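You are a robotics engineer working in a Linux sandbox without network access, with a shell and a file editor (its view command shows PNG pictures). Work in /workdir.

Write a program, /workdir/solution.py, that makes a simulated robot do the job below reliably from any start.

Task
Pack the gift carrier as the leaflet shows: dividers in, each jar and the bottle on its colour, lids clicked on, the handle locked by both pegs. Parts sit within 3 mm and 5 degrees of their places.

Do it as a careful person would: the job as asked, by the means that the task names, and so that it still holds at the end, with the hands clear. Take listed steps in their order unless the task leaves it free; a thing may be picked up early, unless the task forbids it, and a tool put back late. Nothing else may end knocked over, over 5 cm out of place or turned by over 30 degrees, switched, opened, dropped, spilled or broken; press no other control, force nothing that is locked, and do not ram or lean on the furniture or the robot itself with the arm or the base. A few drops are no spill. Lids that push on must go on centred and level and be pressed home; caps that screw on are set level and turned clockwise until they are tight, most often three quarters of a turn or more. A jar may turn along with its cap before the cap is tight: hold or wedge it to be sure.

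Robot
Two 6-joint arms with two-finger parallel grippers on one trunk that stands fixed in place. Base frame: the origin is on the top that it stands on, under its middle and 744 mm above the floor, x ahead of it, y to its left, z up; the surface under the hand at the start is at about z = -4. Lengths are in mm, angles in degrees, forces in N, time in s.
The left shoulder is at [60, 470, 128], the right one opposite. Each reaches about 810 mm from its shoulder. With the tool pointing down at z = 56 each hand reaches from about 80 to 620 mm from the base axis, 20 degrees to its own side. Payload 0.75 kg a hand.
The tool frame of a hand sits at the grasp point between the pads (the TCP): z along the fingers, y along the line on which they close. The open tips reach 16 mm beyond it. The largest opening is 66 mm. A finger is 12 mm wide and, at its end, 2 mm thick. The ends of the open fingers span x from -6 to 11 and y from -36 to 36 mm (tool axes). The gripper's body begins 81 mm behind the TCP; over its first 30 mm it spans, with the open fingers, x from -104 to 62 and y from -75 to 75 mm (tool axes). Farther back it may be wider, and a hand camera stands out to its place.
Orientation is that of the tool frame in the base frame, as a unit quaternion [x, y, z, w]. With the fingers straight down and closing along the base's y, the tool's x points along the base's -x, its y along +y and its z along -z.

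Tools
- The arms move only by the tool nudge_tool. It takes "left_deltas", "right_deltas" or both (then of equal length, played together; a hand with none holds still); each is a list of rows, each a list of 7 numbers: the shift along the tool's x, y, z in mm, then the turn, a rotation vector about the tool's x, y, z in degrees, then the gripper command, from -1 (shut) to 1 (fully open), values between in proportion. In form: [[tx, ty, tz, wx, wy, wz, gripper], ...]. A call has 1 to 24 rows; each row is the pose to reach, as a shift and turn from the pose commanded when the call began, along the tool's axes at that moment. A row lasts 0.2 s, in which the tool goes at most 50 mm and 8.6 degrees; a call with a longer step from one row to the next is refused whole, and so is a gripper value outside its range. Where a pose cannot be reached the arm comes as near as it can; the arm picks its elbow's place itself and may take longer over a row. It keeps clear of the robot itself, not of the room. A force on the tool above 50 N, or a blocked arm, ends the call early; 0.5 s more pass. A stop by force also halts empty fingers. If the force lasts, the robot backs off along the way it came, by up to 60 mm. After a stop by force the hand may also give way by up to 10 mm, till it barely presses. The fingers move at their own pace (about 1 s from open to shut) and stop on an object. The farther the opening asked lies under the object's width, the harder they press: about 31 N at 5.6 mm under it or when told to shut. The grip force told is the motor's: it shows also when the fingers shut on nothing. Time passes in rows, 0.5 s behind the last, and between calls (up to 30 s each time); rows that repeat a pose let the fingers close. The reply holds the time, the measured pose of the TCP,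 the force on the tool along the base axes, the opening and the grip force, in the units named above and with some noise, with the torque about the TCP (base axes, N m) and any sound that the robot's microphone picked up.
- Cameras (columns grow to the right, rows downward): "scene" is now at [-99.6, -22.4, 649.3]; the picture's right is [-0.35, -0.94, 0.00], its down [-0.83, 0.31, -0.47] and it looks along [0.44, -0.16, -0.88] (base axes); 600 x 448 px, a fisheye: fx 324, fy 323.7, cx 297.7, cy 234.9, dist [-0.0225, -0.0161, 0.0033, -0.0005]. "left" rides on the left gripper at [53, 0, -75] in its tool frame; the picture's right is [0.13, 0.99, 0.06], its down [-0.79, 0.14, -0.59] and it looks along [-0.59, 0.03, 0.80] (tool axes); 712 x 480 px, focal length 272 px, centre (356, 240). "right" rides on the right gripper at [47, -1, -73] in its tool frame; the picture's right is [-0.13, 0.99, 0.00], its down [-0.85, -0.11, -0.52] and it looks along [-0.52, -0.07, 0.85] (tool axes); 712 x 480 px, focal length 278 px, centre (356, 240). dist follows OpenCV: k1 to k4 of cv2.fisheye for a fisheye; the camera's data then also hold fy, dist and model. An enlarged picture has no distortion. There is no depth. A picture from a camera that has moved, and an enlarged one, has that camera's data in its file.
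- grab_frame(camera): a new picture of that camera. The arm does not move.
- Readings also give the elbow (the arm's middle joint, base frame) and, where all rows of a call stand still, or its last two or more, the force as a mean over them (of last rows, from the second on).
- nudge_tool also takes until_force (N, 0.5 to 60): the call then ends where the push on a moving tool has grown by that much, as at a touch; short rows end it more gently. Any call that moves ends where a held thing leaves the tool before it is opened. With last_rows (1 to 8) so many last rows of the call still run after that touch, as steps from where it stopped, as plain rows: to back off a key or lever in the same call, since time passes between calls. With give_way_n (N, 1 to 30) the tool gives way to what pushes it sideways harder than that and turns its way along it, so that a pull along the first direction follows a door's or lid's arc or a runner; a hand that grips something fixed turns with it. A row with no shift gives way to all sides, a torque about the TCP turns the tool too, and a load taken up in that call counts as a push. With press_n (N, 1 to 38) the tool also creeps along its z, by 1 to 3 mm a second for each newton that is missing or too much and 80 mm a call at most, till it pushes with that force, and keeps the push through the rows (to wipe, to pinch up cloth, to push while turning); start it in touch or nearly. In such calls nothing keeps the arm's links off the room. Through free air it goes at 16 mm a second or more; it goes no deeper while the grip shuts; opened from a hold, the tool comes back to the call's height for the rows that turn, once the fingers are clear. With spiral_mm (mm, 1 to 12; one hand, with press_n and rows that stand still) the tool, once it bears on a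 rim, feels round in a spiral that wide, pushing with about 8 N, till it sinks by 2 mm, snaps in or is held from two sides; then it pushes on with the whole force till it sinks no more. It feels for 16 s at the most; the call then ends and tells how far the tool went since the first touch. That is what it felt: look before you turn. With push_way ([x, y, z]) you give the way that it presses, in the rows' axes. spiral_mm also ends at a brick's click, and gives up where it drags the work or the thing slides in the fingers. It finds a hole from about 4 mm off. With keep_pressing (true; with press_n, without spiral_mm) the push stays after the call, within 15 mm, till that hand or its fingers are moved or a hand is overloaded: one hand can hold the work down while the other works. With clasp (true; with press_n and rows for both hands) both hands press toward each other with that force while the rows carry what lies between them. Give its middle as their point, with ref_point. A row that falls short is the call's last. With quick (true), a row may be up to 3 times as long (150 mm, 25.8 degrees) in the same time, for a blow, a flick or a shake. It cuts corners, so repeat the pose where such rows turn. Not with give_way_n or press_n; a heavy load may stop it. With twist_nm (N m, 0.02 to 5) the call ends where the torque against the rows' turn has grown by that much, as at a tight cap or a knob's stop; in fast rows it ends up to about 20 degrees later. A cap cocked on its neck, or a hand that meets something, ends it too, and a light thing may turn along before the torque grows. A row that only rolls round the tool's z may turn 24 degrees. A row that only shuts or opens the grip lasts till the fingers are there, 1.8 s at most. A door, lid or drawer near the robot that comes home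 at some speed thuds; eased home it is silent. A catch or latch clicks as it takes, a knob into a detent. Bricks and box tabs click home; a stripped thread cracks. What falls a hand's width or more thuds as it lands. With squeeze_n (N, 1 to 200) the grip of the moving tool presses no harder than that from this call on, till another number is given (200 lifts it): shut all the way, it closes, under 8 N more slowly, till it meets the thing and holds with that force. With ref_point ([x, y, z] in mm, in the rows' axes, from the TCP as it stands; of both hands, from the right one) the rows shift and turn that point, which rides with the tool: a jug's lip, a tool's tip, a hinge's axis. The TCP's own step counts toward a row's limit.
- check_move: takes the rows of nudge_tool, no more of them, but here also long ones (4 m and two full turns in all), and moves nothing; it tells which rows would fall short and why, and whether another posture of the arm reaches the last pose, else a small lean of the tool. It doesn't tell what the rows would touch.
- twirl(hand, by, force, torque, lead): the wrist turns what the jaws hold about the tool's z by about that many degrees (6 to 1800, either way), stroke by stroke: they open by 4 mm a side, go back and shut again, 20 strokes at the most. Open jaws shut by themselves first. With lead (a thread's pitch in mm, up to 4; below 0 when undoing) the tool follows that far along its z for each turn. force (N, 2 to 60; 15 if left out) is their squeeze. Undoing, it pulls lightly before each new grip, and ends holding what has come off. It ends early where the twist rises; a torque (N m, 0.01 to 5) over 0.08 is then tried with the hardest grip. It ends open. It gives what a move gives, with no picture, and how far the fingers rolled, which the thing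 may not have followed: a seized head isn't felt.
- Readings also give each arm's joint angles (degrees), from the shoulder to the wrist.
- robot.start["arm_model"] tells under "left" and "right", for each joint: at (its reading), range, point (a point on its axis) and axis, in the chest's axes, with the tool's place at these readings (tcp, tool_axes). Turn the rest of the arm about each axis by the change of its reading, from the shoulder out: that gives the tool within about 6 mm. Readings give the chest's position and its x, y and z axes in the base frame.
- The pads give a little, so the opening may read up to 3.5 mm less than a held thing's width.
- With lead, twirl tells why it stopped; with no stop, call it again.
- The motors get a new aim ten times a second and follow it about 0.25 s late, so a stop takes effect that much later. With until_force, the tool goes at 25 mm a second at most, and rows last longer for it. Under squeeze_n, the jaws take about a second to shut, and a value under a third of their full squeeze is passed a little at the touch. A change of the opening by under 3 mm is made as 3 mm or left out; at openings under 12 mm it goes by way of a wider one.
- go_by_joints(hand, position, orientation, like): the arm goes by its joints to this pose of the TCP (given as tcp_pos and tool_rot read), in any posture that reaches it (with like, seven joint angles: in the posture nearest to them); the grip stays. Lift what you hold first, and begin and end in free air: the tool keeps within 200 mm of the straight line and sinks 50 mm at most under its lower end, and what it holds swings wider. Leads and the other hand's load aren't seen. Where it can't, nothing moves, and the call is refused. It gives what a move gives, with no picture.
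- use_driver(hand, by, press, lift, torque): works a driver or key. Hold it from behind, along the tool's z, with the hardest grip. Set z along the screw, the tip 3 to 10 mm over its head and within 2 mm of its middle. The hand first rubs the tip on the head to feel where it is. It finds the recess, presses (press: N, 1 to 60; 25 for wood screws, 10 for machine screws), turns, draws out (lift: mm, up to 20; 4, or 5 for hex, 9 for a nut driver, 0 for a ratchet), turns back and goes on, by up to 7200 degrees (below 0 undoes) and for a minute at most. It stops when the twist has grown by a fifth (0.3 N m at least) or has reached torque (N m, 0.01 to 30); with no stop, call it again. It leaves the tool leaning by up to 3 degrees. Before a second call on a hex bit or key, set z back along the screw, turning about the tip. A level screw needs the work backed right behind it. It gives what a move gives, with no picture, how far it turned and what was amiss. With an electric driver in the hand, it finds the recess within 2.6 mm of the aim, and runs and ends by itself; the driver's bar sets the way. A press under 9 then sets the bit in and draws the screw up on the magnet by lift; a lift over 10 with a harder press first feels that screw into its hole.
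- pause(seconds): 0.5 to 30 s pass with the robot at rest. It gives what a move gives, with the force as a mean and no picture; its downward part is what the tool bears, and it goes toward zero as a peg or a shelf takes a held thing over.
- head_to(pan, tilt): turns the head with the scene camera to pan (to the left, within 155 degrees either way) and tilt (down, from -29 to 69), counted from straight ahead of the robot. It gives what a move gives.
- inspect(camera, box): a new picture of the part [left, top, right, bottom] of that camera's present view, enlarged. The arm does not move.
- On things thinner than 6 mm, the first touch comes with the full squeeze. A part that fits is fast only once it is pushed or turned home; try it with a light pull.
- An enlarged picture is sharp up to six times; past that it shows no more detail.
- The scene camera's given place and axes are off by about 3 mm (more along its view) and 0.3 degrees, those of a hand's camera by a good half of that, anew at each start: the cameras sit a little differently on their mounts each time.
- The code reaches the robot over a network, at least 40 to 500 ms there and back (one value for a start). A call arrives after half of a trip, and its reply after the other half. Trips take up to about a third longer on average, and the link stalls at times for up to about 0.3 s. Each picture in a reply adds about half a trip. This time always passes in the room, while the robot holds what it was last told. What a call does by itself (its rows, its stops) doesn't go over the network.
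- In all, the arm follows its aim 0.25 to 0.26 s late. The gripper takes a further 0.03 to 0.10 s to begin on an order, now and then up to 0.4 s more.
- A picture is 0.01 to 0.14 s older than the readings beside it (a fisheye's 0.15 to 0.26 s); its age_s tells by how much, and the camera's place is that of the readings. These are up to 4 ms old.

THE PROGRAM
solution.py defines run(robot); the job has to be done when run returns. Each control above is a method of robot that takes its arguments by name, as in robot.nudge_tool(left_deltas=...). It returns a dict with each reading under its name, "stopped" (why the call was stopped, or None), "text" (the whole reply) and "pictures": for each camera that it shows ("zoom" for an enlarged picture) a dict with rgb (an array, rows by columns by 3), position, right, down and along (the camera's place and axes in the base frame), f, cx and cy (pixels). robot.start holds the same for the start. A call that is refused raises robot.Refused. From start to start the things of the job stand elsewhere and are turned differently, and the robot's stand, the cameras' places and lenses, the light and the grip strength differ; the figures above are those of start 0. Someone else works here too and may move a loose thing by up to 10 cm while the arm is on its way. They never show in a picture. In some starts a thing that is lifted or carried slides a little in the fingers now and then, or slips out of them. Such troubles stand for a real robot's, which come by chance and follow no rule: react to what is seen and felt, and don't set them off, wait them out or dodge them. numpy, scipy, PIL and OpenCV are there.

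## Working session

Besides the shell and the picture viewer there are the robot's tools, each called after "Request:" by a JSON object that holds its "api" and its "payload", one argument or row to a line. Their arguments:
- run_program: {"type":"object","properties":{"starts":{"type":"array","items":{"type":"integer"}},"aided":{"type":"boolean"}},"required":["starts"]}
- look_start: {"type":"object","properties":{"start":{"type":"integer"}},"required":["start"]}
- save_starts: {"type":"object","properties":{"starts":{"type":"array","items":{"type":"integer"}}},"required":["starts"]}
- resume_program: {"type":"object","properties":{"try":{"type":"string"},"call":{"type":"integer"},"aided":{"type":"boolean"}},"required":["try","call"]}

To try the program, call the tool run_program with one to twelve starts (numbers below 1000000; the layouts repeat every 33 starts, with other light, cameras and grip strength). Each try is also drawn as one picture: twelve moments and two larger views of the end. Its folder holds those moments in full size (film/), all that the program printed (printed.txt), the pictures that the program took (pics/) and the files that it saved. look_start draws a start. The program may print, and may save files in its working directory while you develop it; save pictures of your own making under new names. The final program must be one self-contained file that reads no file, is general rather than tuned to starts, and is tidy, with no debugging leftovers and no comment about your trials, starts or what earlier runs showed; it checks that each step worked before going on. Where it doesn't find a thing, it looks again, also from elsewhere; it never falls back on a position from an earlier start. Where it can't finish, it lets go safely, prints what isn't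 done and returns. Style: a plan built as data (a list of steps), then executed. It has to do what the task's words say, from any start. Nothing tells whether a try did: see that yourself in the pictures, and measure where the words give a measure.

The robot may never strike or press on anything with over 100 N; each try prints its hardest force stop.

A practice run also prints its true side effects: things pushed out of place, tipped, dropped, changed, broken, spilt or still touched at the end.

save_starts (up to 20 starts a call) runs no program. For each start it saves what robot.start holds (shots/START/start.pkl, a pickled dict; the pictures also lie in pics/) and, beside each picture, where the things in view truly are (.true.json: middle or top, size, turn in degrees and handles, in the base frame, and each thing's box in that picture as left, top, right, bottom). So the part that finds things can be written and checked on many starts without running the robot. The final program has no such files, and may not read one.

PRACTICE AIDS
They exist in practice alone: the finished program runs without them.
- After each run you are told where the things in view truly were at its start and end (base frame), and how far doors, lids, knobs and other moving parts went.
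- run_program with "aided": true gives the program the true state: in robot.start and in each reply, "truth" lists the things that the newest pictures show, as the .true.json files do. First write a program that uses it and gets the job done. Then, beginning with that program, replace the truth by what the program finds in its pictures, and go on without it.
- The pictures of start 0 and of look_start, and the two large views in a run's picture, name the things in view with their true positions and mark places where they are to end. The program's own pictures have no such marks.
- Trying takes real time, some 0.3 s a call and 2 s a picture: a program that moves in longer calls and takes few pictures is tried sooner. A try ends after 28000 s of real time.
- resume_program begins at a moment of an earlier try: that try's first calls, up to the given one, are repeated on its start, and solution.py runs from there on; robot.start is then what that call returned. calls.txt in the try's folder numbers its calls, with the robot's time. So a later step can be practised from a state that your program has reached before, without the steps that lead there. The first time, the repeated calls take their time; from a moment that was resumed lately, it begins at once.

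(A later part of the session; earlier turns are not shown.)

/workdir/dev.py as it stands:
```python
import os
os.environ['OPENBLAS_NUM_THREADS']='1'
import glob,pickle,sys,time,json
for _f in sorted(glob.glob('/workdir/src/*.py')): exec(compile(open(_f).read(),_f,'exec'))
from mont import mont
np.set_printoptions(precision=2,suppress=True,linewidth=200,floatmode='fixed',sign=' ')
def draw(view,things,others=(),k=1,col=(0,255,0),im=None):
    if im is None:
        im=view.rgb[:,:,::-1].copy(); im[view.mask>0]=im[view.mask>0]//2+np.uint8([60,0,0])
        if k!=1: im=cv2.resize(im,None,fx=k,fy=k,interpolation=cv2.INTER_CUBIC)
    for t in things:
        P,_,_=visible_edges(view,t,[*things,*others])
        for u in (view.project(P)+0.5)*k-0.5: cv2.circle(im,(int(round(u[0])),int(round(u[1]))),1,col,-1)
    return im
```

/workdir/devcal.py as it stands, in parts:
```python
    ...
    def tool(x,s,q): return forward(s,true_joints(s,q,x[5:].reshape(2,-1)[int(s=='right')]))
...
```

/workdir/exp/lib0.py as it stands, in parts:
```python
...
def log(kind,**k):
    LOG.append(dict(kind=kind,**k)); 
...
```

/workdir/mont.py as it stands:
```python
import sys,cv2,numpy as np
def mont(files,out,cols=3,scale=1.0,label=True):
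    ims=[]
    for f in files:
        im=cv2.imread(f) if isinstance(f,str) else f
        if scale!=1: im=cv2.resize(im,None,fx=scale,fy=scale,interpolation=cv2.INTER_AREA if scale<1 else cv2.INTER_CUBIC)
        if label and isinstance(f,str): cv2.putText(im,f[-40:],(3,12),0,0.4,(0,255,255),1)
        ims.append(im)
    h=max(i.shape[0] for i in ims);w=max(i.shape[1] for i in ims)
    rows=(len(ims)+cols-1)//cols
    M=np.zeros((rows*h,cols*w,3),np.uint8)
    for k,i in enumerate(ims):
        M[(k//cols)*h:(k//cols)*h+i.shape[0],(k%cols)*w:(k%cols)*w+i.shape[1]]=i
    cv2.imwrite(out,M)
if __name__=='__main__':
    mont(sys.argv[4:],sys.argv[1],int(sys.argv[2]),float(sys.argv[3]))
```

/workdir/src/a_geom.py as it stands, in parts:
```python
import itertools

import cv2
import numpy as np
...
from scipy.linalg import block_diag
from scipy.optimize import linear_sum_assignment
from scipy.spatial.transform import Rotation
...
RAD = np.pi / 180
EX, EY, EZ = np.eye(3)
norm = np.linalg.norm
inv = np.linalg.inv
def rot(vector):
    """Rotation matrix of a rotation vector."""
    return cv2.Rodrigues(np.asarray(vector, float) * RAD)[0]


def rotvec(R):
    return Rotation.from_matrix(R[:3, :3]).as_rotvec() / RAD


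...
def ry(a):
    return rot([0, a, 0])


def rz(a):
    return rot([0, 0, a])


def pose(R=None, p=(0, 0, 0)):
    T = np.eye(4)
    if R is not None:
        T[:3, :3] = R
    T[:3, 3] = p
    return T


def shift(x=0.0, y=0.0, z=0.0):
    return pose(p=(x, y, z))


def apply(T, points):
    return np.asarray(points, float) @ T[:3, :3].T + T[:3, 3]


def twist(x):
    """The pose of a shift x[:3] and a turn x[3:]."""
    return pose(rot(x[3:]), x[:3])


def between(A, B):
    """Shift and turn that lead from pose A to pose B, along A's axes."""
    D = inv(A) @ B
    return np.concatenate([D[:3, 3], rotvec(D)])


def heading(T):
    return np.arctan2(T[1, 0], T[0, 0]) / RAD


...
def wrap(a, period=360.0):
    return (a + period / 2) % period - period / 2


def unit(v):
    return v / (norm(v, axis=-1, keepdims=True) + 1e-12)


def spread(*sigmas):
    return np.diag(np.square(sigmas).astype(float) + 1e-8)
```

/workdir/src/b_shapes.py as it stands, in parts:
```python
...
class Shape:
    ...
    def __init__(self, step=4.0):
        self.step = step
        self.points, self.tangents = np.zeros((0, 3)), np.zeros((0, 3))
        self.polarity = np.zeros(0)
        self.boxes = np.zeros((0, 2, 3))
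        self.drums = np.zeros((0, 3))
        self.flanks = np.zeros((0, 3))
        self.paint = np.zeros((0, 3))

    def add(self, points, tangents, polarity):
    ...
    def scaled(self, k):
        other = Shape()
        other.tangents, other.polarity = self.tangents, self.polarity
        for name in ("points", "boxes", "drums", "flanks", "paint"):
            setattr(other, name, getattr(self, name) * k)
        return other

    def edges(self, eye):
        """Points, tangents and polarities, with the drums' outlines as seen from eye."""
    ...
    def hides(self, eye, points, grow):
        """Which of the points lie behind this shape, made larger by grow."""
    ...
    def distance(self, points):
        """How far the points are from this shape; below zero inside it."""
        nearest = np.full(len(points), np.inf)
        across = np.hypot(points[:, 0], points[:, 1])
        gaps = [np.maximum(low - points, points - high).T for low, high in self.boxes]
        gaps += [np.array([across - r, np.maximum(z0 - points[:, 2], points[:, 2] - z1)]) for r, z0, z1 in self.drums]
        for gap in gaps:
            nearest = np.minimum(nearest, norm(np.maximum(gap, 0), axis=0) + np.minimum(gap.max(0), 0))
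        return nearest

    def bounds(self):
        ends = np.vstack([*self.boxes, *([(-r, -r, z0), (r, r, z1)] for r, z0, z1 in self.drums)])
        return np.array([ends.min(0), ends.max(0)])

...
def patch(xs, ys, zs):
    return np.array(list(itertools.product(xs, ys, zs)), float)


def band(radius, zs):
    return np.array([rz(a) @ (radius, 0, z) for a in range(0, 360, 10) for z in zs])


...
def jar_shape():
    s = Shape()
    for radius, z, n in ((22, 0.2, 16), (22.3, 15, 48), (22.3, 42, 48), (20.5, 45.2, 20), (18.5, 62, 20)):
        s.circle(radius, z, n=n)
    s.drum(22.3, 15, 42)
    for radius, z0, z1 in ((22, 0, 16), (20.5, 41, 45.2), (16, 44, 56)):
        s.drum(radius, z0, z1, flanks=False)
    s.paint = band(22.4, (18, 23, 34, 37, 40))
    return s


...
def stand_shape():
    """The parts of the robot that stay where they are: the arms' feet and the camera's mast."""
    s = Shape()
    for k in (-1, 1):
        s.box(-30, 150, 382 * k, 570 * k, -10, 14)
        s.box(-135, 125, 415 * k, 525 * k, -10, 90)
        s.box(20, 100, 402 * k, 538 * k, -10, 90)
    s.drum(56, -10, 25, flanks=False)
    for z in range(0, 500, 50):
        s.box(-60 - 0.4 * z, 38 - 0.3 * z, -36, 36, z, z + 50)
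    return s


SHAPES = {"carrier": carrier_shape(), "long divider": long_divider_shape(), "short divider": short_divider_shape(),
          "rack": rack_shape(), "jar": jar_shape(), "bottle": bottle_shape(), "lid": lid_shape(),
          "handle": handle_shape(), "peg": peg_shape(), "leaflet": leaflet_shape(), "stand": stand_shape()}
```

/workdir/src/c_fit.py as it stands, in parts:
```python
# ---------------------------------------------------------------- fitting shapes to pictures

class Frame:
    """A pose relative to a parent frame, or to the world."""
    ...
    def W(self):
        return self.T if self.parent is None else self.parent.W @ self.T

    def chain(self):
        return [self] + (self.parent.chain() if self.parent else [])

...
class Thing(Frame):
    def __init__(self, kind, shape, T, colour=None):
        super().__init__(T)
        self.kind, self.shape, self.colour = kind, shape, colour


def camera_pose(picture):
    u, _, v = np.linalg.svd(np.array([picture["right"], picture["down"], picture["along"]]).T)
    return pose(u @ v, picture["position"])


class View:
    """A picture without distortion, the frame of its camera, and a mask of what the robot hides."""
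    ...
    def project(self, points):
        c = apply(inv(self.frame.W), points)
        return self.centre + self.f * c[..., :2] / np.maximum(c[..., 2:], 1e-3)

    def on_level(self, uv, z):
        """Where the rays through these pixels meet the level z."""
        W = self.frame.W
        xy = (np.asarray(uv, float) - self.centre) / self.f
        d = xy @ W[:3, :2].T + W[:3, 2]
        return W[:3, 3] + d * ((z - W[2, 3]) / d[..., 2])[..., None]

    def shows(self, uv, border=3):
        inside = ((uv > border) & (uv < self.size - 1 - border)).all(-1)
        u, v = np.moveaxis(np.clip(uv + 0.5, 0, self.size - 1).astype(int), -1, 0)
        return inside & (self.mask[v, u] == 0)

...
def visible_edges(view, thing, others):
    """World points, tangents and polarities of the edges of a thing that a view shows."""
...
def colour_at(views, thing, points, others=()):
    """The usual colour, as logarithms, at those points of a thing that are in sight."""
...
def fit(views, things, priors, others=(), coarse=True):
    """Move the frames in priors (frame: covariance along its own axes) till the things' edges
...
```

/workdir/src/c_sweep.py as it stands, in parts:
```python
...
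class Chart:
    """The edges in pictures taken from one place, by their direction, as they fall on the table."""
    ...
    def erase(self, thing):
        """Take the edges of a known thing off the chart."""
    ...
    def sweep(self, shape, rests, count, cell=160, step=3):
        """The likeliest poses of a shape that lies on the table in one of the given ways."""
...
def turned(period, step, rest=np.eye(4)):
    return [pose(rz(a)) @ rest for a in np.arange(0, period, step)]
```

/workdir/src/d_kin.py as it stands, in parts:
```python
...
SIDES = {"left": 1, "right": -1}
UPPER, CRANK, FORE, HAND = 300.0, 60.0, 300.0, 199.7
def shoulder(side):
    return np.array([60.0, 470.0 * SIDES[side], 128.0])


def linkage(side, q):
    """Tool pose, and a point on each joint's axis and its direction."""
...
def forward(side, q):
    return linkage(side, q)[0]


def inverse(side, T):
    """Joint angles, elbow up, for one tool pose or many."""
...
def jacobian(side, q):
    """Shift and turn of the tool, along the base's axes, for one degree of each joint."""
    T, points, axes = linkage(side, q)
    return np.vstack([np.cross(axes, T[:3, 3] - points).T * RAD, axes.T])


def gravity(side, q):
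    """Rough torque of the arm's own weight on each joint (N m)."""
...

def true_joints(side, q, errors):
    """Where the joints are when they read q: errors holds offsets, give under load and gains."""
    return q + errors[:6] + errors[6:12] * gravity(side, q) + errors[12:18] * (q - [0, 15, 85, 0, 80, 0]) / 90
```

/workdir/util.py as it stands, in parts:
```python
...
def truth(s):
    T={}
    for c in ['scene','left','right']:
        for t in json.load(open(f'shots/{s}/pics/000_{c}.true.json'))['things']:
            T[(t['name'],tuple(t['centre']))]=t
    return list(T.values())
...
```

```bash
cd /workdir && cp src/d_kin.py tmp/d_kin_old.py && python3 - <<'E'
s=open('src/a_geom.py').read()
s=s.replace("import itertools\n","import itertools\nfrom collections import namedtuple\n").replace("import linear_sum_assignment","import least_squares, linear_sum_assignment")
s=s.replace('''def spread(''','''def rigid(T):
    """The nearest true pose."""
    u, _, v = np.linalg.svd(T[:3, :3])
    return pose(u @ v, T[:3, 3])


def straight(A, B, step, turn=5.0):
    """Poses from A (left out) to B, at most step and turn apart."""
    way = between(A, B)
    n = int(max(norm(way[:3]) / step, norm(way[3:]) / turn)) + 1
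    return [A @ twist(way * (i + 1) / n) for i in range(n)]


def spread(''')
open('src/a_geom.py','w').write(s)

s=open('src/b_shapes.py').read()
s=s.replace('''        s.box(-30, 150, 382 * k, 570 * k, -10, 14)
''','''        for x, y in ((90, 40), (66, 66), (40, 90)):
            s.box(60 - x, 60 + x, 470 * k - y, 470 * k + y, -10, 20)
        s.box(10, 110, 420 * k, 520 * k, -10, 430)
''')
s=s.replace('''        self.paint = np.zeros((0, 3))
''','''        self.glass = np.zeros((0, 3))
        self.paint = np.zeros((0, 3))
''').replace('"flanks", "paint"','"flanks", "glass", "paint"')
s=s.replace('''        gaps += [np.array([across - r, np.maximum(z0 - points[:, 2], points[:, 2] - z1)]) for r, z0, z1 in self.drums]
''','''        gaps += [np.array([across - r, np.maximum(z0 - points[:, 2], points[:, 2] - z1)])
                 for r, z0, z1 in (*self.drums, *self.glass)]
''').replace("for r, z0, z1 in self.drums)])","for r, z0, z1 in (*self.drums, *self.glass))])")
s=s.replace("    s.paint = band(22.4","    s.glass = np.array([(22, 0, 48), (18.5, 0, 62)])\n    s.paint = band(22.4")
open('src/b_shapes.py','w').write(s)

s=open('src/c_fit.py').read()
s=s.replace('''    u, _, v = np.linalg.svd(np.array([picture["right"], picture["down"], picture["along"]]).T)
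    return pose(u @ v, picture["position"])''','''    return rigid(pose(np.transpose([picture["right"], picture["down"], picture["along"]]), picture["position"]))''')
s=s.replace('''    def __init__(self, kind, shape, T, colour=None):
        super().__init__(T)
        self.kind, self.shape, self.colour = kind, shape, colour''','''    def __init__(self, kind, shape, T):
        super().__init__(T)
        self.kind, self.shape, self.hue = kind, shape, 0.0''')
open('src/c_fit.py','w').write(s)

s=open('src/d_kin.py').read()
s=s[:s.index('def true_joints')]+'''def strain(side, q):
    """A cost of postures: small where they are easy, infinite where they are out of reach."""
    waist, upper, elbow, roll, pitch, last = np.moveaxis(q, -1, 0)
    beyond_foot = SIDES[side] * np.sin(waist * RAD) * np.sin(upper * RAD) * UPPER
    possible = ((elbow > 27) & (elbow < 168) & (abs(upper) < 66) & (abs(roll) < 75) & (pitch > 18) & (pitch < 120)
                & (abs(last) < 162) & (abs(waist) < 160) & (beyond_foot < 65))
    cost = ((np.maximum(60 - elbow, 0) / 22) ** 2 + (np.maximum(35 - pitch, 0) / 15) ** 2
            + (roll / 60) ** 2 + (last / 150) ** 2)
    return np.where(possible, cost, np.inf)


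def down(yaw=0.0, tilt=0.0):
    """The tool pointing down and, by tilt, toward the direction yaw."""
    return rz(yaw) @ ry(180 - tilt)


# The gripper along the tool's axes. A finger is given by sections: z, then its span in x and in y.
PAD = np.array([3.0, 0.0, 9.0])
FINGER = np.array([(16, -2.5, 8.5, 0, 2.5), (0, -8, 13, 0, 9), (-20, -15, 19, 1, 17.5),
                   (-40, -22, 30, 4, 30), (-52, -25, 32, 4, 35), (-66, -25, 32, 4, 35)])
BODY = np.array([((-22, -75, -101), (33, 75, -72)), ((20, -14, -98), (66, 14, -66)),
                 ((-116, -24, -140), (-38, 24, -92)), ((-40, -26, -225), (26, 26, -84))])


def finger_sections(gap, levels):
    x0, x1, y0, y1 = (np.interp(-np.array(levels), -FINGER[:, 0], column) for column in FINGER.T[1:])
    ring = [(x, y + gap / 2, levels) for x in (x0, (x0 + x1) / 2, x1) for y in (y0, y1)]
    points = np.transpose(ring, (0, 2, 1)).reshape(-1, 3)
    return [points, points * (1, -1, 1)]


def hand_blocks(gap):
    """The corners of convex blocks that make up the gripper."""
    return finger_sections(gap, FINGER[:, 0]) + [patch(*box.T) for box in BODY]


def hand_points(gap):
    """Points on the gripper; those on its body lie a little outside it."""
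    points = finger_sections(gap, np.array([16, 10, 3, -5, -14, -25, -38, -52, -66.0]))
    for low, high in BODY[:3] + [[-3], [3]]:
        xs, ys = (np.linspace(a, b, int((b - a) / 18) + 2) for a, b in zip(low[:2], high[:2]))
        points += [patch(xs, ys, [high[2]]), patch(xs[[0, -1]], ys[::2], [low[2]])]
    return np.vstack(points + [patch((-45, 0, 45), (-35, 0, 35), (-135, -170, -205, -240))])


'''
open('src/d_kin.py','w').write(s)
E
cat > src/e_arm.py <<'E'
# ---------------------------------------------------------------- moving a soft arm

OPEN = 66.0
STIFFNESS = np.array([43, 265, 227, 10, 37, 10]) * RAD


class Setback(Exception):
    """Something did not go as planned; the step may be tried again."""


class Arm:
    """One arm. Its motors rest off their aims by a sag and a friction play, which are learnt as it
    moves; its readings are off by errors that are found from the hand camera's pictures."""

    def __init__(self, robot, side):
        self.robot, self.side = robot, side
        self.home = pose(down(), (330, 440 if side == "left" else -500, 280))
        self.offsets, self.footing, self.fix = np.zeros(6), np.eye(4), np.eye(4)
        self.tool = Frame(np.eye(4))
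        self.pads = Frame(shift(*PAD), self.tool)
        self.held, self.opening = None, OPEN
        self.play, self.doubt = np.zeros(12), spread(*[0.15] * 6, *[0.06] * 6)
        self.read(robot.start)
        self.aim = self.tool.T.copy()
        self.told_mount = inv(self.aim) @ camera_pose(robot.start["pictures"][side])
        self.camera = Frame(self.told_mount.copy(), self.tool)

    def read(self, reply):
        self.gap, self.heard = reply[self.side + "_finger_gap"], reply["text"].lower()
        turn = Rotation.from_quat(reply[self.side + "_tool_rot"]).as_matrix()
        self.stand_at(pose(turn, reply[self.side + "_tcp_pos"]))

    def stand_at(self, reading):
        self.q = inverse(self.side, reading)
        self.tool.T = self.fix @ self.model()

    def model(self):
        return self.footing @ forward(self.side, self.q + self.offsets)

    def keep_fix(self):
        """Take the tool's frame, as pictures have just placed it, as right for this neighbourhood."""
        self.fix = rigid(self.tool.T @ inv(self.model()))

    def drop_fix(self):
        self.fix, self.tool.T = np.eye(4), self.model()

    def joints(self, T):
        return inverse(self.side, inv(self.fix @ self.footing) @ T) - self.offsets

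    def lag(self, q, ways):
        """How far the aims lie from the joints when these last moved in the given ways."""
        load = gravity(self.side, q)
        sag = -load * (0, 0.17, 0.1, 0.8, 0.6, 0)
        friction = np.array([0.15, 0.15 + 0.1 * abs(load[1]), 0.1 + 0.08 * abs(load[2]), 0.1, 0.14, 0.15])
        return sag + self.play[:6] + ways * (friction + self.play[6:])

    def learn(self, ways):
        moved = np.eye(6)[abs(ways) == 1]
        H = np.hstack([moved, moved * ways])
        back = moved @ inv(jacobian(self.side, self.q))
        noise = back @ spread(0.3, 0.3, 0.3, 0.15, 0.15, 0.15) @ back.T + 0.04 ** 2 * np.eye(len(H))
        gain = self.doubt @ H.T @ inv(H @ self.doubt @ H.T + noise)
        surprise = inverse(self.side, self.aim) - self.q - self.lag(self.q, ways)
        self.play += gain @ moved @ np.clip(surprise, -0.6, 0.6)
        self.doubt -= gain @ H @ self.doubt

    def send(self, aims):
        """Command these poses, one a row."""
        rows = [T for A, B in zip([self.aim, *aims], aims) for T in straight(A, B, 48, 8.3)]
        for first in range(0, len(rows), 24):
            part = rows[first:first + 24]
            deltas = [[*between(self.aim, T).tolist(), 2 * self.opening / OPEN - 1] for T in part]
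            self.aim = rigid(part[-1])
            self.take(self.robot.nudge_tool(**{self.side + "_deltas": deltas}))

    def take(self, reply):
        self.read(reply)
        if reply["stopped"]:
            self.aim = forward(self.side, self.q)
            raise Setback(f"the {self.side} arm was stopped: {reply['stopped']}")

    def move(self, poses, push=(0, 0, 0), free=True):
        """Lead the tool through these poses, and end with a push (N) on what it touches."""
        path = self.joints(np.array(poses))
        ways = np.clip(np.diff([self.q, *path], axis=0) * len(path) / 0.06, -1, 1)
        extra = 1e-3 * jacobian(self.side, path[-1])[:3].T @ push / RAD / STIFFNESS
        far = min(norm(poses[-1][:3, 3] - self.tool.T[:3, 3]) + 3 * abs(path[-1] - self.q).max(), 250)
        self.doubt += spread(*[0.02 + 0.0005 * far] * 6, *[0.008] * 6)
        self.send([forward(self.side, q + self.lag(q, way) + extra * (i + 1) / len(path))
                   for i, (q, way) in enumerate(zip(path, ways))])
        if free:
            self.learn(ways[-1])

    def glide(self, T, step=6.0, free=True):
        self.move(straight(self.tool.T, T, step, 2.5), free=free)

    def settle(self, T, within, step=6.0, tries=4):
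        """Glide to a pose and correct till the tool is that near it, sideways."""
        for _ in range(tries):
            self.glide(T, step)
            miss, turn = self.tool.T[:3, 3] - T[:3, 3], rotvec(self.tool.T @ inv(T))
            if norm([*miss * (1, 1, 0.5), *turn * (0.5, 0.5, 1)]) < within:
                break

    def relax(self):
        """Stay, and push on nothing."""
        self.move([self.tool.T] * 2, free=False)

    def fingers(self, opening):
        self.opening = float(np.clip(opening, 0, OPEN))
        self.send([self.aim] * 2)
        self.doubt += spread(0, 0.08, 0.06, 0.05, 0.08, 0, *[0] * 6)

    def go_home_by_joints(self):
        """A move to a pose given outright, after which the commanded pose is known exactly."""
        self.aim = self.home.copy()
        self.take(self.robot.go_by_joints(hand=self.side, position=self.home[:3, 3].tolist(),
                                          orientation=Rotation.from_matrix(self.home[:3, :3]).as_quat().tolist()))

    def blocks(self):
        """Convex blocks, in the world, that cover the arm."""
        _, points, _ = linkage(self.side, self.q + self.offsets)
        cube = patch(*[(-34, 34)] * 3)
        limbs = [np.vstack([cube + points[i], cube + points[i + 1]]) for i in (1, 2)]
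        return [apply(self.tool.T, block) for block in hand_blocks(self.gap)] + limbs

    def view(self):
        picture = self.robot.grab_frame(camera=self.side)["pictures"][self.side]
        self.stand_at(camera_pose(picture) @ inv(self.told_mount))
        view = View(picture, self.camera)
        view.cover(self.blocks()[:2], 5)
        return view


E
python3 - <<'E'
s=open('/workdir/src/c_fit.py').read()
i=s.index('    def on_level');j=s.index('    def shows')
s=s[:i]+'''    def cover(self, blocks, margin):
        """Mask what these convex blocks hide, and a margin of pixels round it."""
        for block in blocks:
            ahead = block[apply(inv(self.frame.W), block)[:, 2] > 3]
            if len(ahead) > 2:
                hull = cv2.convexHull(np.clip(self.project(ahead), -2e4, 2e4).astype(np.int32))
                cv2.fillConvexPoly(self.mask, hull, 1)
        self.mask = cv2.dilate(self.mask, cv2.getStructuringElement(cv2.MORPH_ELLIPSE, (2 * margin + 1,) * 2))

'''+s[j:]
open('/workdir/src/c_fit.py','w').write(s)
E
cat > src/f_scene.py <<'E'
# ---------------------------------------------------------------- what is on the table

# For each kind: how many there are, the ways it stands, and its hue, leeway in hue and least chroma.
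Kind = namedtuple("Kind", "number rests hue leeway chroma")
KINDS = {
    "handle": Kind(1, turned(180, 2.5), 32, 25, 0.4),
    "long divider": Kind(1, turned(180, 3, shift(z=3)), 43, 25, 0.25),
    "short divider": Kind(2, turned(180, 4, shift(z=3)), 43, 25, 0.25),
    "bottle": Kind(1, [np.eye(4)], -143, 35, 0.3),
    "jar": Kind(5, [np.eye(4)], 0, 180, 0.2),
    "lid": Kind(5, [np.eye(4)], 58, 30, 0.0),
    "peg": Kind(2, turned(360, 15), -2, 24, 0.2),
}
SURE = 0.55


class Scene:
    """The things on the table, and the cameras that tell where they are."""

    def __init__(self, robot, arms):
        self.robot, self.arms = robot, arms
        self.level, self.scale, self.white = 0.0, 1.0, np.zeros(3)
        self.things = [Thing("stand", SHAPES["stand"], np.eye(4))]
        self.carrier = None
        robot.head_to(pan=0, tilt=64)
        self.fisheye = robot.grab_frame(camera="scene")["pictures"]["scene"]
        self.head = Frame(shift(*self.fisheye["position"]))

    def new(self, kind, T):
        return Thing(kind, SHAPES[kind].scaled(self.scale), T)

    def all(self, *kinds):
        return [thing for thing in self.things if thing.kind in kinds]

    def loose(self, *kinds):
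        return [thing for thing in self.all(*(kinds or KINDS)) if thing.parent is None]

    def packed(self):
        return [thing for thing in self.things if self.carrier in thing.chain()]

    def zoom(self, points):
        """An enlarged picture of these points from the scene camera."""
        lens = self.fisheye
        c = apply(inv(camera_pose(lens)), points)
        across = np.hypot(c[:, :1], c[:, 1:2]) + 1e-9
        angle = np.arctan2(across, c[:, 2:])
        angle *= np.polyval([*lens["dist"][::-1], 1], angle ** 2)
        uv = (lens["cx"], lens["cy"]) + angle * c[:, :2] / across * (lens["f"], lens["fy"])
        box = np.clip([uv.min(0) - 3, uv.max(0) + 3], 0, lens["rgb"].shape[1::-1]).astype(int)
        picture = self.robot.inspect(camera="scene", box=box.ravel().tolist())["pictures"]["zoom"]
        view = View(picture, Frame(inv(shift(*lens["position"])) @ camera_pose(picture), self.head))
        view.cover([block for arm in self.arms for block in arm.blocks()], 4)
        return view

    def overview(self):
        return [self.zoom(patch(xs, ys, [0])) for xs in ((-130, 200), (180, 640))
                for ys in ((-560, -170), (-190, 190), (170, 560))]

    def tint(self, views, thing, points):
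        """Hue and chroma at some points of a thing."""
        colour = colour_at(views, thing, points, self.things)
        if colour is None:
            return 0.0, -1.0
        r, g, b = colour - self.white
        warm, green = r - (g + b) / 2, 0.866 * (g - b)
        return np.arctan2(green, warm) / RAD, np.hypot(green, warm)

    def refit(self, views, thing, reach=2.0, height=0.3):
        """Fit a thing that rests on something. Gives how well it fits and how much of it is seen."""
        half = norm(np.ptp(thing.shape.bounds(), axis=0)) / 2
        axes = block_diag(*[thing.W[:3, :3]] * 2)
        prior = axes.T @ spread(reach, reach, height, 0.1, 0.1, 75 * reach / half) @ axes
        views = [view for view in views if view.shows(view.project(apply(thing.W, thing.shape.points))).any()]
        if not views:
            return 0.0, 0.0
        share = fit(views, [thing], {thing: prior}, self.things)[1][thing][0]
        eye = apply(inv(thing.W), views[0].frame.W[:3, 3])
        facing = (~thing.shape.hides(eye, thing.shape.edges(eye)[0], -0.25)).sum()
        seen = np.vstack([visible_edges(view, thing, self.things)[0] for view in views])
        return share, len(np.unique(seen.round(1), axis=0)) / facing

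    def clashes(self, thing):
        """Whether a thing would stand inside a known one."""
        middle = thing.shape.bounds().mean(0)
        points = apply(thing.W, np.vstack([thing.shape.points, middle]))
        return any(other.shape.distance(apply(inv(other.W), points)).min() < -2.2
                   for other in self.things if other.kind != "rack")

    def find(self, chart, kind, rests=None):
        """Add the things of a kind that are not yet known and that the chart shows."""
        spec, found = KINDS[kind], []
        for score, T in chart.sweep(SHAPES[kind].scaled(self.scale), rests or spec.rests, 8 + 5 * spec.number):
            thing = self.new(kind, T)
            share, seen = self.refit(chart.views, thing, height=2.0 if "divider" in kind else 0.5)
            thing.hue, chroma = self.tint(chart.views, thing, thing.shape.paint)
            gleams = kind == "lid" and 0 <= chroma < 0.35 and score > 0.6
            coloured = gleams or abs(wrap(thing.hue - spec.hue)) <= spec.leeway and chroma > max(spec.chroma, 0.15)
            if share > SURE and seen > 0.3 and coloured:
                found.append((share * min(seen + 0.2, 1) ** 0.3 + 0.5 * score, thing))
        for merit, thing in sorted(found, key=lambda entry: -entry[0]):
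            if merit > 0.85 and len(self.all(kind)) < spec.number and not self.clashes(thing):
                self.things.append(thing)
                chart.erase(thing)

    def update(self, views):
        """Forget the loose things that are no longer in their places, and look for all that are missing."""
        for thing in self.loose():
            before = thing.T
            share, seen = self.refit(views, thing)
            if seen < 0.3:
                thing.T = before
            elif share < SURE:
                self.things.remove(thing)
        chart = Chart(views, self.level)
        for thing in self.things:
            chart.erase(thing)
        for kind, spec in KINDS.items():
            if len(self.all(kind)) < spec.number:
                self.find(chart, kind)
        return chart

    def add_best(self, views, things):
        shares = [self.refit(views, thing)[0] for thing in things]
        if max(shares, default=0) < 0.5:
            return None
        self.things.append(things[int(np.argmax(shares))])
        return self.things[-1]

    def find_carrier(self, views):
        """Find the carrier, a first measure of the kit's size, and the leaflet behind it."""
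        chart = Chart(views, self.level)
        _, T, self.scale = max(((*hit, k) for k in (0.92, 0.96, 1.0, 1.04, 1.08)
                                for hit in chart.sweep(SHAPES["carrier"].scaled(k), turned(180, 3), 1, step=4)),
                               key=lambda entry: entry[0])
        carrier = self.new("carrier", T)
        for reach in (12, 3):
            share = fit(views, [carrier], {carrier: spread(reach, reach, reach, 0, 0, 1)})[1][carrier][0]
        if share < SURE:
            raise Setback("the carrier is not to be seen")
        larger = (chart.eye[2] - self.level) / (chart.eye[2] - carrier.T[2, 3])
        self.scale *= larger
        self.carrier = self.new("carrier", pose(rz(heading(carrier.T)),
                                                chart.eye + larger * (carrier.T[:3, 3] - chart.eye)))
        self.things.append(self.carrier)
        card = SHAPES["leaflet"].scaled(self.scale ** 0.36)
        places = [T for _, T in chart.sweep(card, turned(70, 1.5, pose(rz(-35))), 120)
                  if T[0, 3] > self.carrier.T[0, 3] + 60]
        leaflet = self.add_best(views, [Thing("leaflet", card, T) for T in places[:12]])
        if leaflet:
            paper = colour_at(views, leaflet, card.paint)
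            self.white = self.white if paper is None else paper

    def find_rack(self, views):
        self.add_best(views, [self.new("rack", shift(z=self.level - divider.T[2, 3]) @ divider.T @ shift(y=y))
                              for divider in self.all("long divider", "short divider")
                              for y in np.array([-40, 0, 40]) * self.scale])

    def calibrate(self, looks, views):
        """From looks at the carrier (arm, joints, camera as seen, its covariance): the errors of
        the arms' readings and camera mounts, the table's height and the kit's size."""
        sigma = np.array([5, 5, 8, 1, 0.02] + [0.7, 0.7, 0.7, 2, 2, 2, 2, 2, 2, 0.25, 0.25, 0.25, 1, 1, 1] * 2)

        def parts(u):
            x = u * sigma
            return self.carrier.T @ pose(rz(x[3]), x[:3]), 1 + x[4], dict(zip(self.arms, x[5:].reshape(2, -1)))

        def misses(u):
            carrier, larger, errors = parts(u)
            rows = [u]
            for arm, q, camera, covariance in looks:
                e = errors[arm]
                model = shift(*e[12:]) @ forward(arm.side, q + e[:6]) @ arm.told_mount @ twist(e[6:12])
                miss = between(carrier @ pose(camera[:3, :3], larger * camera[:3, 3]), model)
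                root = np.linalg.cholesky(covariance + spread(0.2, 0.2, 0.2, 0.06, 0.06, 0.06))
                rows.append(np.linalg.solve(root, miss))
            return np.concatenate(rows)

        rough = least_squares(misses, 0 * sigma, method="lm").x
        self.carrier.T, larger, errors = parts(least_squares(misses, rough, loss="soft_l1", f_scale=2.0).x)
        self.scale, self.level = self.scale * larger, self.carrier.T[2, 3]
        self.carrier.shape = SHAPES["carrier"].scaled(self.scale)
        for arm, e in errors.items():
            arm.offsets, arm.camera.T, arm.footing = e[:6], arm.told_mount @ twist(e[6:12]), shift(*e[12:])
            arm.drop_fix()
        fit(views, [self.carrier], {self.head: spread(4, 4, 5, 0.35, 0.35, 0.35)})
        for leaflet in self.all("leaflet"):
            leaflet.T[2, 3] = self.level
            self.refit(views, leaflet, 5)

    def clearance(self, poses, points, ignore=(), enough=25.0):
        """For each pose: how near the points that ride with it come to the table or to a thing."""
        poses = np.asarray(poses)
        world = points @ poses[:, :3, :3].transpose(0, 2, 1) + poses[:, None, :3, 3]
        gap = np.minimum(world[..., 2] - self.level, enough)
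        for thing in self.things:
            if not any(frame in ignore for frame in thing.chain()):
                corners = apply(thing.W, thing.shape.corners())
                low, high = corners.min(0) - enough, corners.max(0) + enough
                near = (world[..., 0] > low[0]) & (world[..., 1] > low[1]) & (world < high).all(-1)
                gap[near] = np.minimum(gap[near], thing.shape.distance(apply(inv(thing.W), world[near])))
        return gap.min(1)


E
```

```text
(no output)
```

```bash
cd /workdir && sed -i 's/PAD = np.array(\[3.0, 0.0, 9.0\])/PAD = np.array([3.0, 0.0, 12.0])/' src/d_kin.py && cat > src/g_ways.py <<'E'
# ---------------------------------------------------------------- choosing holds and ways

# For each kind: the turn after which it looks the same, its width between the pads, where the finger
# tips may hold it (x, z), how far it goes into its seat, and the way out of the seat along its own axes.
Part = namedtuple("Part", "period width holds depth out")
PARTS = {
    "long divider": Part(180, 8, [(0, 18), (-12, 18), (12, 18)], 34, EZ),
    "short divider": Part(180, 8, [(-20, 18), (20, 18), (-32, 18), (32, 18)], 34, EZ),
    "jar": Part(15, 44, [(0, 37.5)], 34, EZ),
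    "bottle": Part(15, 44, [(0, 44)], 34, EZ),
    "lid": Part(15, 45, [(0, 4)], 12, EZ),
    "handle": Part(180, 24, [(0, 113), (-30, 113), (30, 113)], 36, EZ),
    "peg": Part(360, 16, [(-11, 3)], 22, -EX),
}
TILTS = (0, 12, -12, 24, -24, 36, -36, 48, -48)
ROOM_TO_TAKE, ROOM_TO_LEAVE = 12.0, 7.0

# A carry: the arm, the tool's pose on the part where it is taken and where it is left, and the cost.
Carry = namedtuple("Carry", "cost arm taken left")


def holds(scene, thing):
    """Poses of the tool in the part's frame, each with a cost."""
    part, found = PARTS[thing.kind], []
    for (x, z), tilt, yaw in itertools.product(part.holds, TILTS, (0, 180) if part.period == 360 else (0,)):
        height = z * scene.scale + 4 * np.cos(tilt * RAD) + 5.5 * abs(np.sin(tilt * RAD))
        found.append(((tilt / 30) ** 2 + abs(x) / 25, pose(down(yaw, tilt), (x * scene.scale, 0, height)) @ shift(*-PAD)))
    return found


def reach_costs(scene, arm, thing, T, room, out=EZ, stroke=45.0):
    """For each hold of a part at T: the cost of the best of its like poses, and that pose on the part.
    The hand comes down from above, and goes the last stroke against the direction out."""
    part = PARTS[thing.kind]
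    points = hand_points(min(part.width * scene.scale + room, OPEN))
    back = T[:3, :3] @ out * stroke
    way = np.array([shift(*back * s) for s in (0, 0.3, 1)] + [shift(*back + z * EZ) for z in (30, 70, 110)])
    best = []
    for _, hold in holds(scene, thing):
        grips = np.array(turned(360, part.period, hold))
        poses = way @ (T @ grips)[:, None]
        cost = strain(arm.side, arm.joints(poses[:, [0, 3]])).mean(1)
        able = np.flatnonzero(np.isfinite(cost))
        if len(able):
            gaps = scene.clearance(poses[able].reshape(-1, 4, 4), points, [thing]).reshape(len(able), -1)
            cost[able] += np.where(gaps.min(1) > 0.6, (10 / np.maximum(gaps, 0.6)) @ (0.5, 0.5, 0.5, 1, 1, 1), np.inf)
        best.append((cost.min(), grips[cost.argmin()]))
    return best


def best_carry(scene, thing, starts, ends):
    """The cheapest carry, given each arm's reach costs at both ends."""
    carries = [Carry(own + take + leave, arm, taken, left) for arm in scene.arms
               for (own, _), (take, taken), (leave, left) in zip(holds(scene, thing), starts[arm], ends[arm])]
    return min(carries, key=lambda carry: carry.cost)


def free_places(scene, thing, number):
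    """Poses on the table, between the arms, where the part would have most room."""
    period = PARTS[thing.kind].period
    rests = turned(period, 45)
    points = thing.shape.points[::4] + 30 * EZ * (thing.shape.points[::4, 2:] < -1)
    places = []
    for x, y in itertools.product(range(60, 400, 30), range(-240, 250, 30)):
        poses = shift(x, y, scene.level) @ np.array(rests)
        room = scene.clearance(poses, points, [thing], 45.0, table=False)
        if room.max() > 15:
            places.append((room.mean() - 0.06 * np.hypot(x - 140, y), poses[room > 15]))
    chosen = []
    for _, poses in sorted(places, key=lambda place: -place[0]):
        if len(chosen) < number and all(norm(poses[0, :2, 3] - other[0, :2, 3]) > 70 for other in chosen):
            chosen.append(poses)
    return [T for poses in chosen for T in poses]


def plan_carry(scene, thing, seat):
    """How to bring a part to its seat: a carry, and None or a place on the table to take it anew from."""
    part = PARTS[thing.kind]

    def costs(T, *how):
        return {arm: reach_costs(scene, arm, thing, T, *how) for arm in scene.arms}

    starts, ends = costs(thing.W, ROOM_TO_TAKE), costs(seat, ROOM_TO_LEAVE, part.out, part.depth + 12)
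    direct = best_carry(scene, thing, starts, ends)
    options = [(direct.cost, direct, None)]
    if direct.cost > 22:
        for place in free_places(scene, thing, 3):
            stop = costs(place, ROOM_TO_TAKE)
            first = best_carry(scene, thing, starts, stop)
            options.append((max(first.cost, best_carry(scene, thing, stop, ends).cost) + 8, first, place))
    cost, carry, place = min(options, key=lambda option: option[0])
    if not np.isfinite(cost):
        raise Setback(f"no hand can take the {thing.kind} to its place")
    return carry, place


def within_reach(arm, T):
    """The pose, drawn toward the shoulder as far as is needed to reach it."""
    wrist = T[:3, 3] - HAND * T[:3, 2] - shoulder(arm.side)
    excess = norm(wrist[:2]) - np.sqrt(max(594 ** 2 - wrist[2] ** 2, 0))
    return shift(*-max(excess, 0) * unit(wrist[:2])) @ T


def swing(arm, A, B, inward):
    """Poses from A to B round the shoulder, drawn inward halfway, turning the way the wrist can."""
    a, b, centre = arm.joints(A), arm.joints(B), shoulder(arm.side)
    turn = (b[0] - b[5]) - (a[0] - a[5])
    turn += rotvec(B[:3, :3] @ (rz(turn) @ A[:3, :3]).T)[2]
    rest = rotvec((rz(turn) @ A[:3, :3]).T @ B[:3, :3])
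    ends = [complex(*(T[:2, 3] - centre[:2])) for T in (A, B)]
    bearings, radii = np.angle(ends), np.abs(ends)
    length = norm([np.ptp(bearings) * radii.max(), np.ptp(radii) + 3 * abs(inward), A[2, 3] - B[2, 3]])
    poses = []
    for s in np.linspace(0, 1, int(max(length / 26, abs(turn) / 7, norm(rest) / 5)) + 2):
        radius = radii @ (1 - s, s) - inward * np.sin(np.pi * s)
        at = radius * np.exp(1j * bearings @ (1 - s, s)) + complex(*centre[:2])
        poses.append(pose(rz(s * turn) @ A[:3, :3] @ rot(s * rest), (at.real, at.imag, (1 - s) * A[2, 3] + s * B[2, 3])))
    return poses


def route(scene, arm, B):
    """The lowest clear way from where the tool is to B: up, across and down."""
    A, points, ignore = arm.tool.T, hand_points(max(arm.gap, arm.opening)), [arm.tool]
    if arm.held:
        points = np.vstack([points, apply(inv(A) @ arm.held.W, arm.held.shape.points[::2])])
    hang = -min((points @ T[2, :3]).min() for T in (A, B))
    lowest = scene.level + hang + (35 if arm.held else 115)
    for room, height, inward in itertools.product((16, 8), np.arange(lowest, 340, 15), (0, 70, -70, 150)):
        C, D = (within_reach(arm, shift(z=height - T[2, 3]) @ T) if T[2, 3] < height else T for T in (A, B))
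        up, across, drop = straight(A, C, 14), swing(arm, C, D, inward), straight(D, B, 14)
        across[1:-1] = [within_reach(arm, T) for T in across[1:-1]]
        if (np.isfinite(strain(arm.side, arm.joints(np.array(across[1:])))).all()
                and scene.clearance(across, points, ignore, room).min() >= room
                and scene.clearance(up + drop, points, ignore, 2).min() > 0):
            return up + across[1:] + drop[:-1] + straight(([D] + drop)[-2], B, 7)
    raise Setback(f"the {arm.side} hand finds no clear way")


def viewpoints(scene, arm, number):
    """Postures, as unlike as can be, from which the hand's camera sees the whole carrier."""
    centre = scene.carrier.W[:3, 3]
    ahead = unit((centre - shoulder(arm.side)) * (1, 1, 0))
    corners = apply(scene.carrier.W, scene.carrier.shape.corners())
    poses = []
    for yaw, tilt, back, aside, height in itertools.product(range(0, 360, 20), (-25, 0, 25, 40), (0, 50, 100, 160, 230),
                                                            (-130, -60, 0, 60, 130), (165, 215)):
        T = pose(down(yaw, tilt), centre - back * ahead + aside * np.cross(EZ, ahead) + height * EZ)
        c = apply(inv(T @ arm.camera.T), corners)
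        across, downward = (c[:, :2] / np.maximum(c[:, 2:], 1)).T
        if abs(across).max() < 1.0 and -0.8 < downward.min() and downward.mean() < -0.2:
            poses.append(T)
    poses = np.array(poses)
    poses = poses[(strain(arm.side, arm.joints(poses)) < 2.5) & (scene.clearance(poses, hand_points(OPEN)) > 24)]
    joints = arm.joints(poses) * (2, 1.5, 1, 1.5, 1, 1)
    chosen = [int(joints[:, 5].argmin())]
    while len(chosen) < number:
        chosen.append(int(norm(joints[:, None] - joints[chosen], axis=2).min(1).argmax()))
    return poses[sorted(chosen, key=lambda i: joints[i, 5])]


E
python3 - <<'E'
s=open('/workdir/src/f_scene.py').read()
s=s.replace("ignore=(), enough=25.0):","ignore=(), enough=25.0, table=True):").replace("gap = np.minimum(world[..., 2] - self.level, enough)","gap = np.minimum(world[..., 2] - (self.level if table else -np.inf), enough)")
open('/workdir/src/f_scene.py','w').write(s)
s=open('/workdir/src/g_ways.py').read()
s=s.replace("    points = thing.shape.points[::4] + 30 * EZ * (thing.shape.points[::4, 2:] < -1)\n","    points = thing.shape.points[::4]\n")
open('/workdir/src/g_ways.py','w').write(s)
E
cat > off.py <<'E'
# offline harness: fake robot that serves the recorded survey
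from dev import *
class Fake:
    def __init__(s,n,run='006'):
        s.L=pickle.load(open(f'runs/{run}_start{n}/log.pkl','rb'));s.start=pickle.load(open(f'shots/{n}/start.pkl','rb'))
        s.tiles=itertools.cycle([e['p'] for e in s.L if e.get('tag')=='tile']);s.truth=s.L[0]['r']['truth']
    def head_to(s,**k): pass
    def go_by_joints(s,**k): return s.L[1]['r']
    def grab_frame(s,camera): return dict(pictures=dict(scene=[e['p'] for e in s.L if e.get('tag')=='fish'][0]))
    def inspect(s,camera,box): return dict(pictures=dict(zoom=next(s.tiles)))
def build(n):
    r=Fake(n);arms=[Arm(r,s) for s in SIDES]
    for a in arms: a.go_home_by_joints()
    sc=Scene(r,arms);V=sc.overview();sc.level=r.truth[0]['foot_top_z'][0];sc.find_carrier(V);sc.update(V);sc.find_rack(V)
    return r,sc,V
if __name__=='__main__':
  for n in map(int,sys.argv[1:]):
    t=time.time();r,sc,V=build(n)
    miss=[x['name'] for x in r.truth if min(norm(th.T[:2,3]-x['centre'][:2]) for th in sc.things if th.kind!='rack')>9]
    print(n,'%.0fs k %.3f/%.3f'%(time.time()-t,sc.scale,r.truth[0]['size'][0]/238),[len(sc.all(k)) for k in ['leaflet','rack',*KINDS]],miss,flush=True)
    sc.robot=None
    for a in sc.arms: a.robot=None
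    pickle.dump(([(t.kind,t.T,t.hue) for t in sc.things],sc.scale,sc.level),open(f'tmp/scene{n}.pkl','wb'))
E
(python3 off.py 1 2 3 4 5 6 & python3 off.py 8 9 10 11 12 13; wait)
```

```text
8 26s k 1.030/1.025 [1, 1, 1, 1, 2, 1, 5, 5, 2] ['short divider', 'coriander jar']
9 26s k 0.998/1.000 [1, 1, 1, 1, 2, 1, 5, 5, 2] []
10 27s k 0.981/0.979 [1, 0, 0, 0, 0, 1, 5, 5, 2] ['long divider', 'short divider', 'short divider', 'carrying handle']
11 27s k 0.939/0.941 [1, 1, 1, 1, 2, 1, 5, 5, 2] []
12 27s k 1.069/1.076 [1, 1, 1, 1, 2, 1, 5, 5, 2] []
13 25s k 0.985/0.992 [1, 1, 1, 1, 2, 1, 5, 5, 2] []
```

```bash
cd /workdir && (python3 off.py 1 2 3 4 5 6 > tmp/o1.txt 2>&1 &) ; python3 - <<'E'
from off import *
import cProfile,pstats
pr=cProfile.Profile();pr.enable()
r,sc,V=build(10);pr.disable()
print(sc.white,sc.all('leaflet')[0].T[:3,3])
st=pstats.Stats(pr);
for k,v in sorted(st.stats.items(),key=lambda kv:-kv[1][3])[1:16]: print(k[2],v[0],'%.1f %.1f'%(v[2],v[3]))
r,sc,V=build(8)
print([t.T[:3,3] for t in sc.all('short divider','jar')])
for e in (r.L[0],r.L[-3],r.L[-1]): print([(t['centre'],t['tilt']) for t in e['r']['truth'] if t['name'] in('short divider','coriander jar')])
E
sleep 75; cat tmp/o1.txt
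```

```text
[ 5.24  4.84  4.39] [514.80  61.66  -9.99]
sweep 13 6.0 20.2
update 1 0.0 19.7
find 7 0.1 14.9
find_carrier 1 0.0 10.3
hides 32396 3.6 7.8
<built-in method builtins.max> 1192 0.0 7.6
<genexpr> 6 0.0 7.6
<method 'reduce' of 'numpy.ufunc' objects> 147310 5.4 5.4
<method 'take' of 'numpy.ndarray' objects> 19421 5.0 5.0
erase 16 0.0 3.6
shift 1328789 0.3 3.3
pose 1329643 0.8 3.0
__init__ 2 0.5 2.5
refit 153 0.0 2.5
eye 1329952 1.6 2.1
[array([ 330.95,  291.13,    0.86]), array([ 290.36,  296.56,    0.26]), array([ 273.50, -322.29,   -2.13]), array([ 386.29, -202.82,   -1.95]), array([ 410.59, -289.37,   -2.22]), array([ 332.54, -138.06,   -2.22]), array([ 498.06, -254.00,   -2.16])]
[([325.0, 285.0, 19.0], 0), ([284.0, 290.0, 19.0], 0), ([488.0, -257.0, 30.0], 0)]
[([325.0, 285.0, 19.0], 0), ([284.0, 290.0, 19.0], 0), ([488.0, -257.0, 30.0], 0)]
[([325.0, 285.0, 19.0], 0), ([284.0, 290.0, 19.0], 0), ([488.0, -257.0, 30.0], 0)]
```

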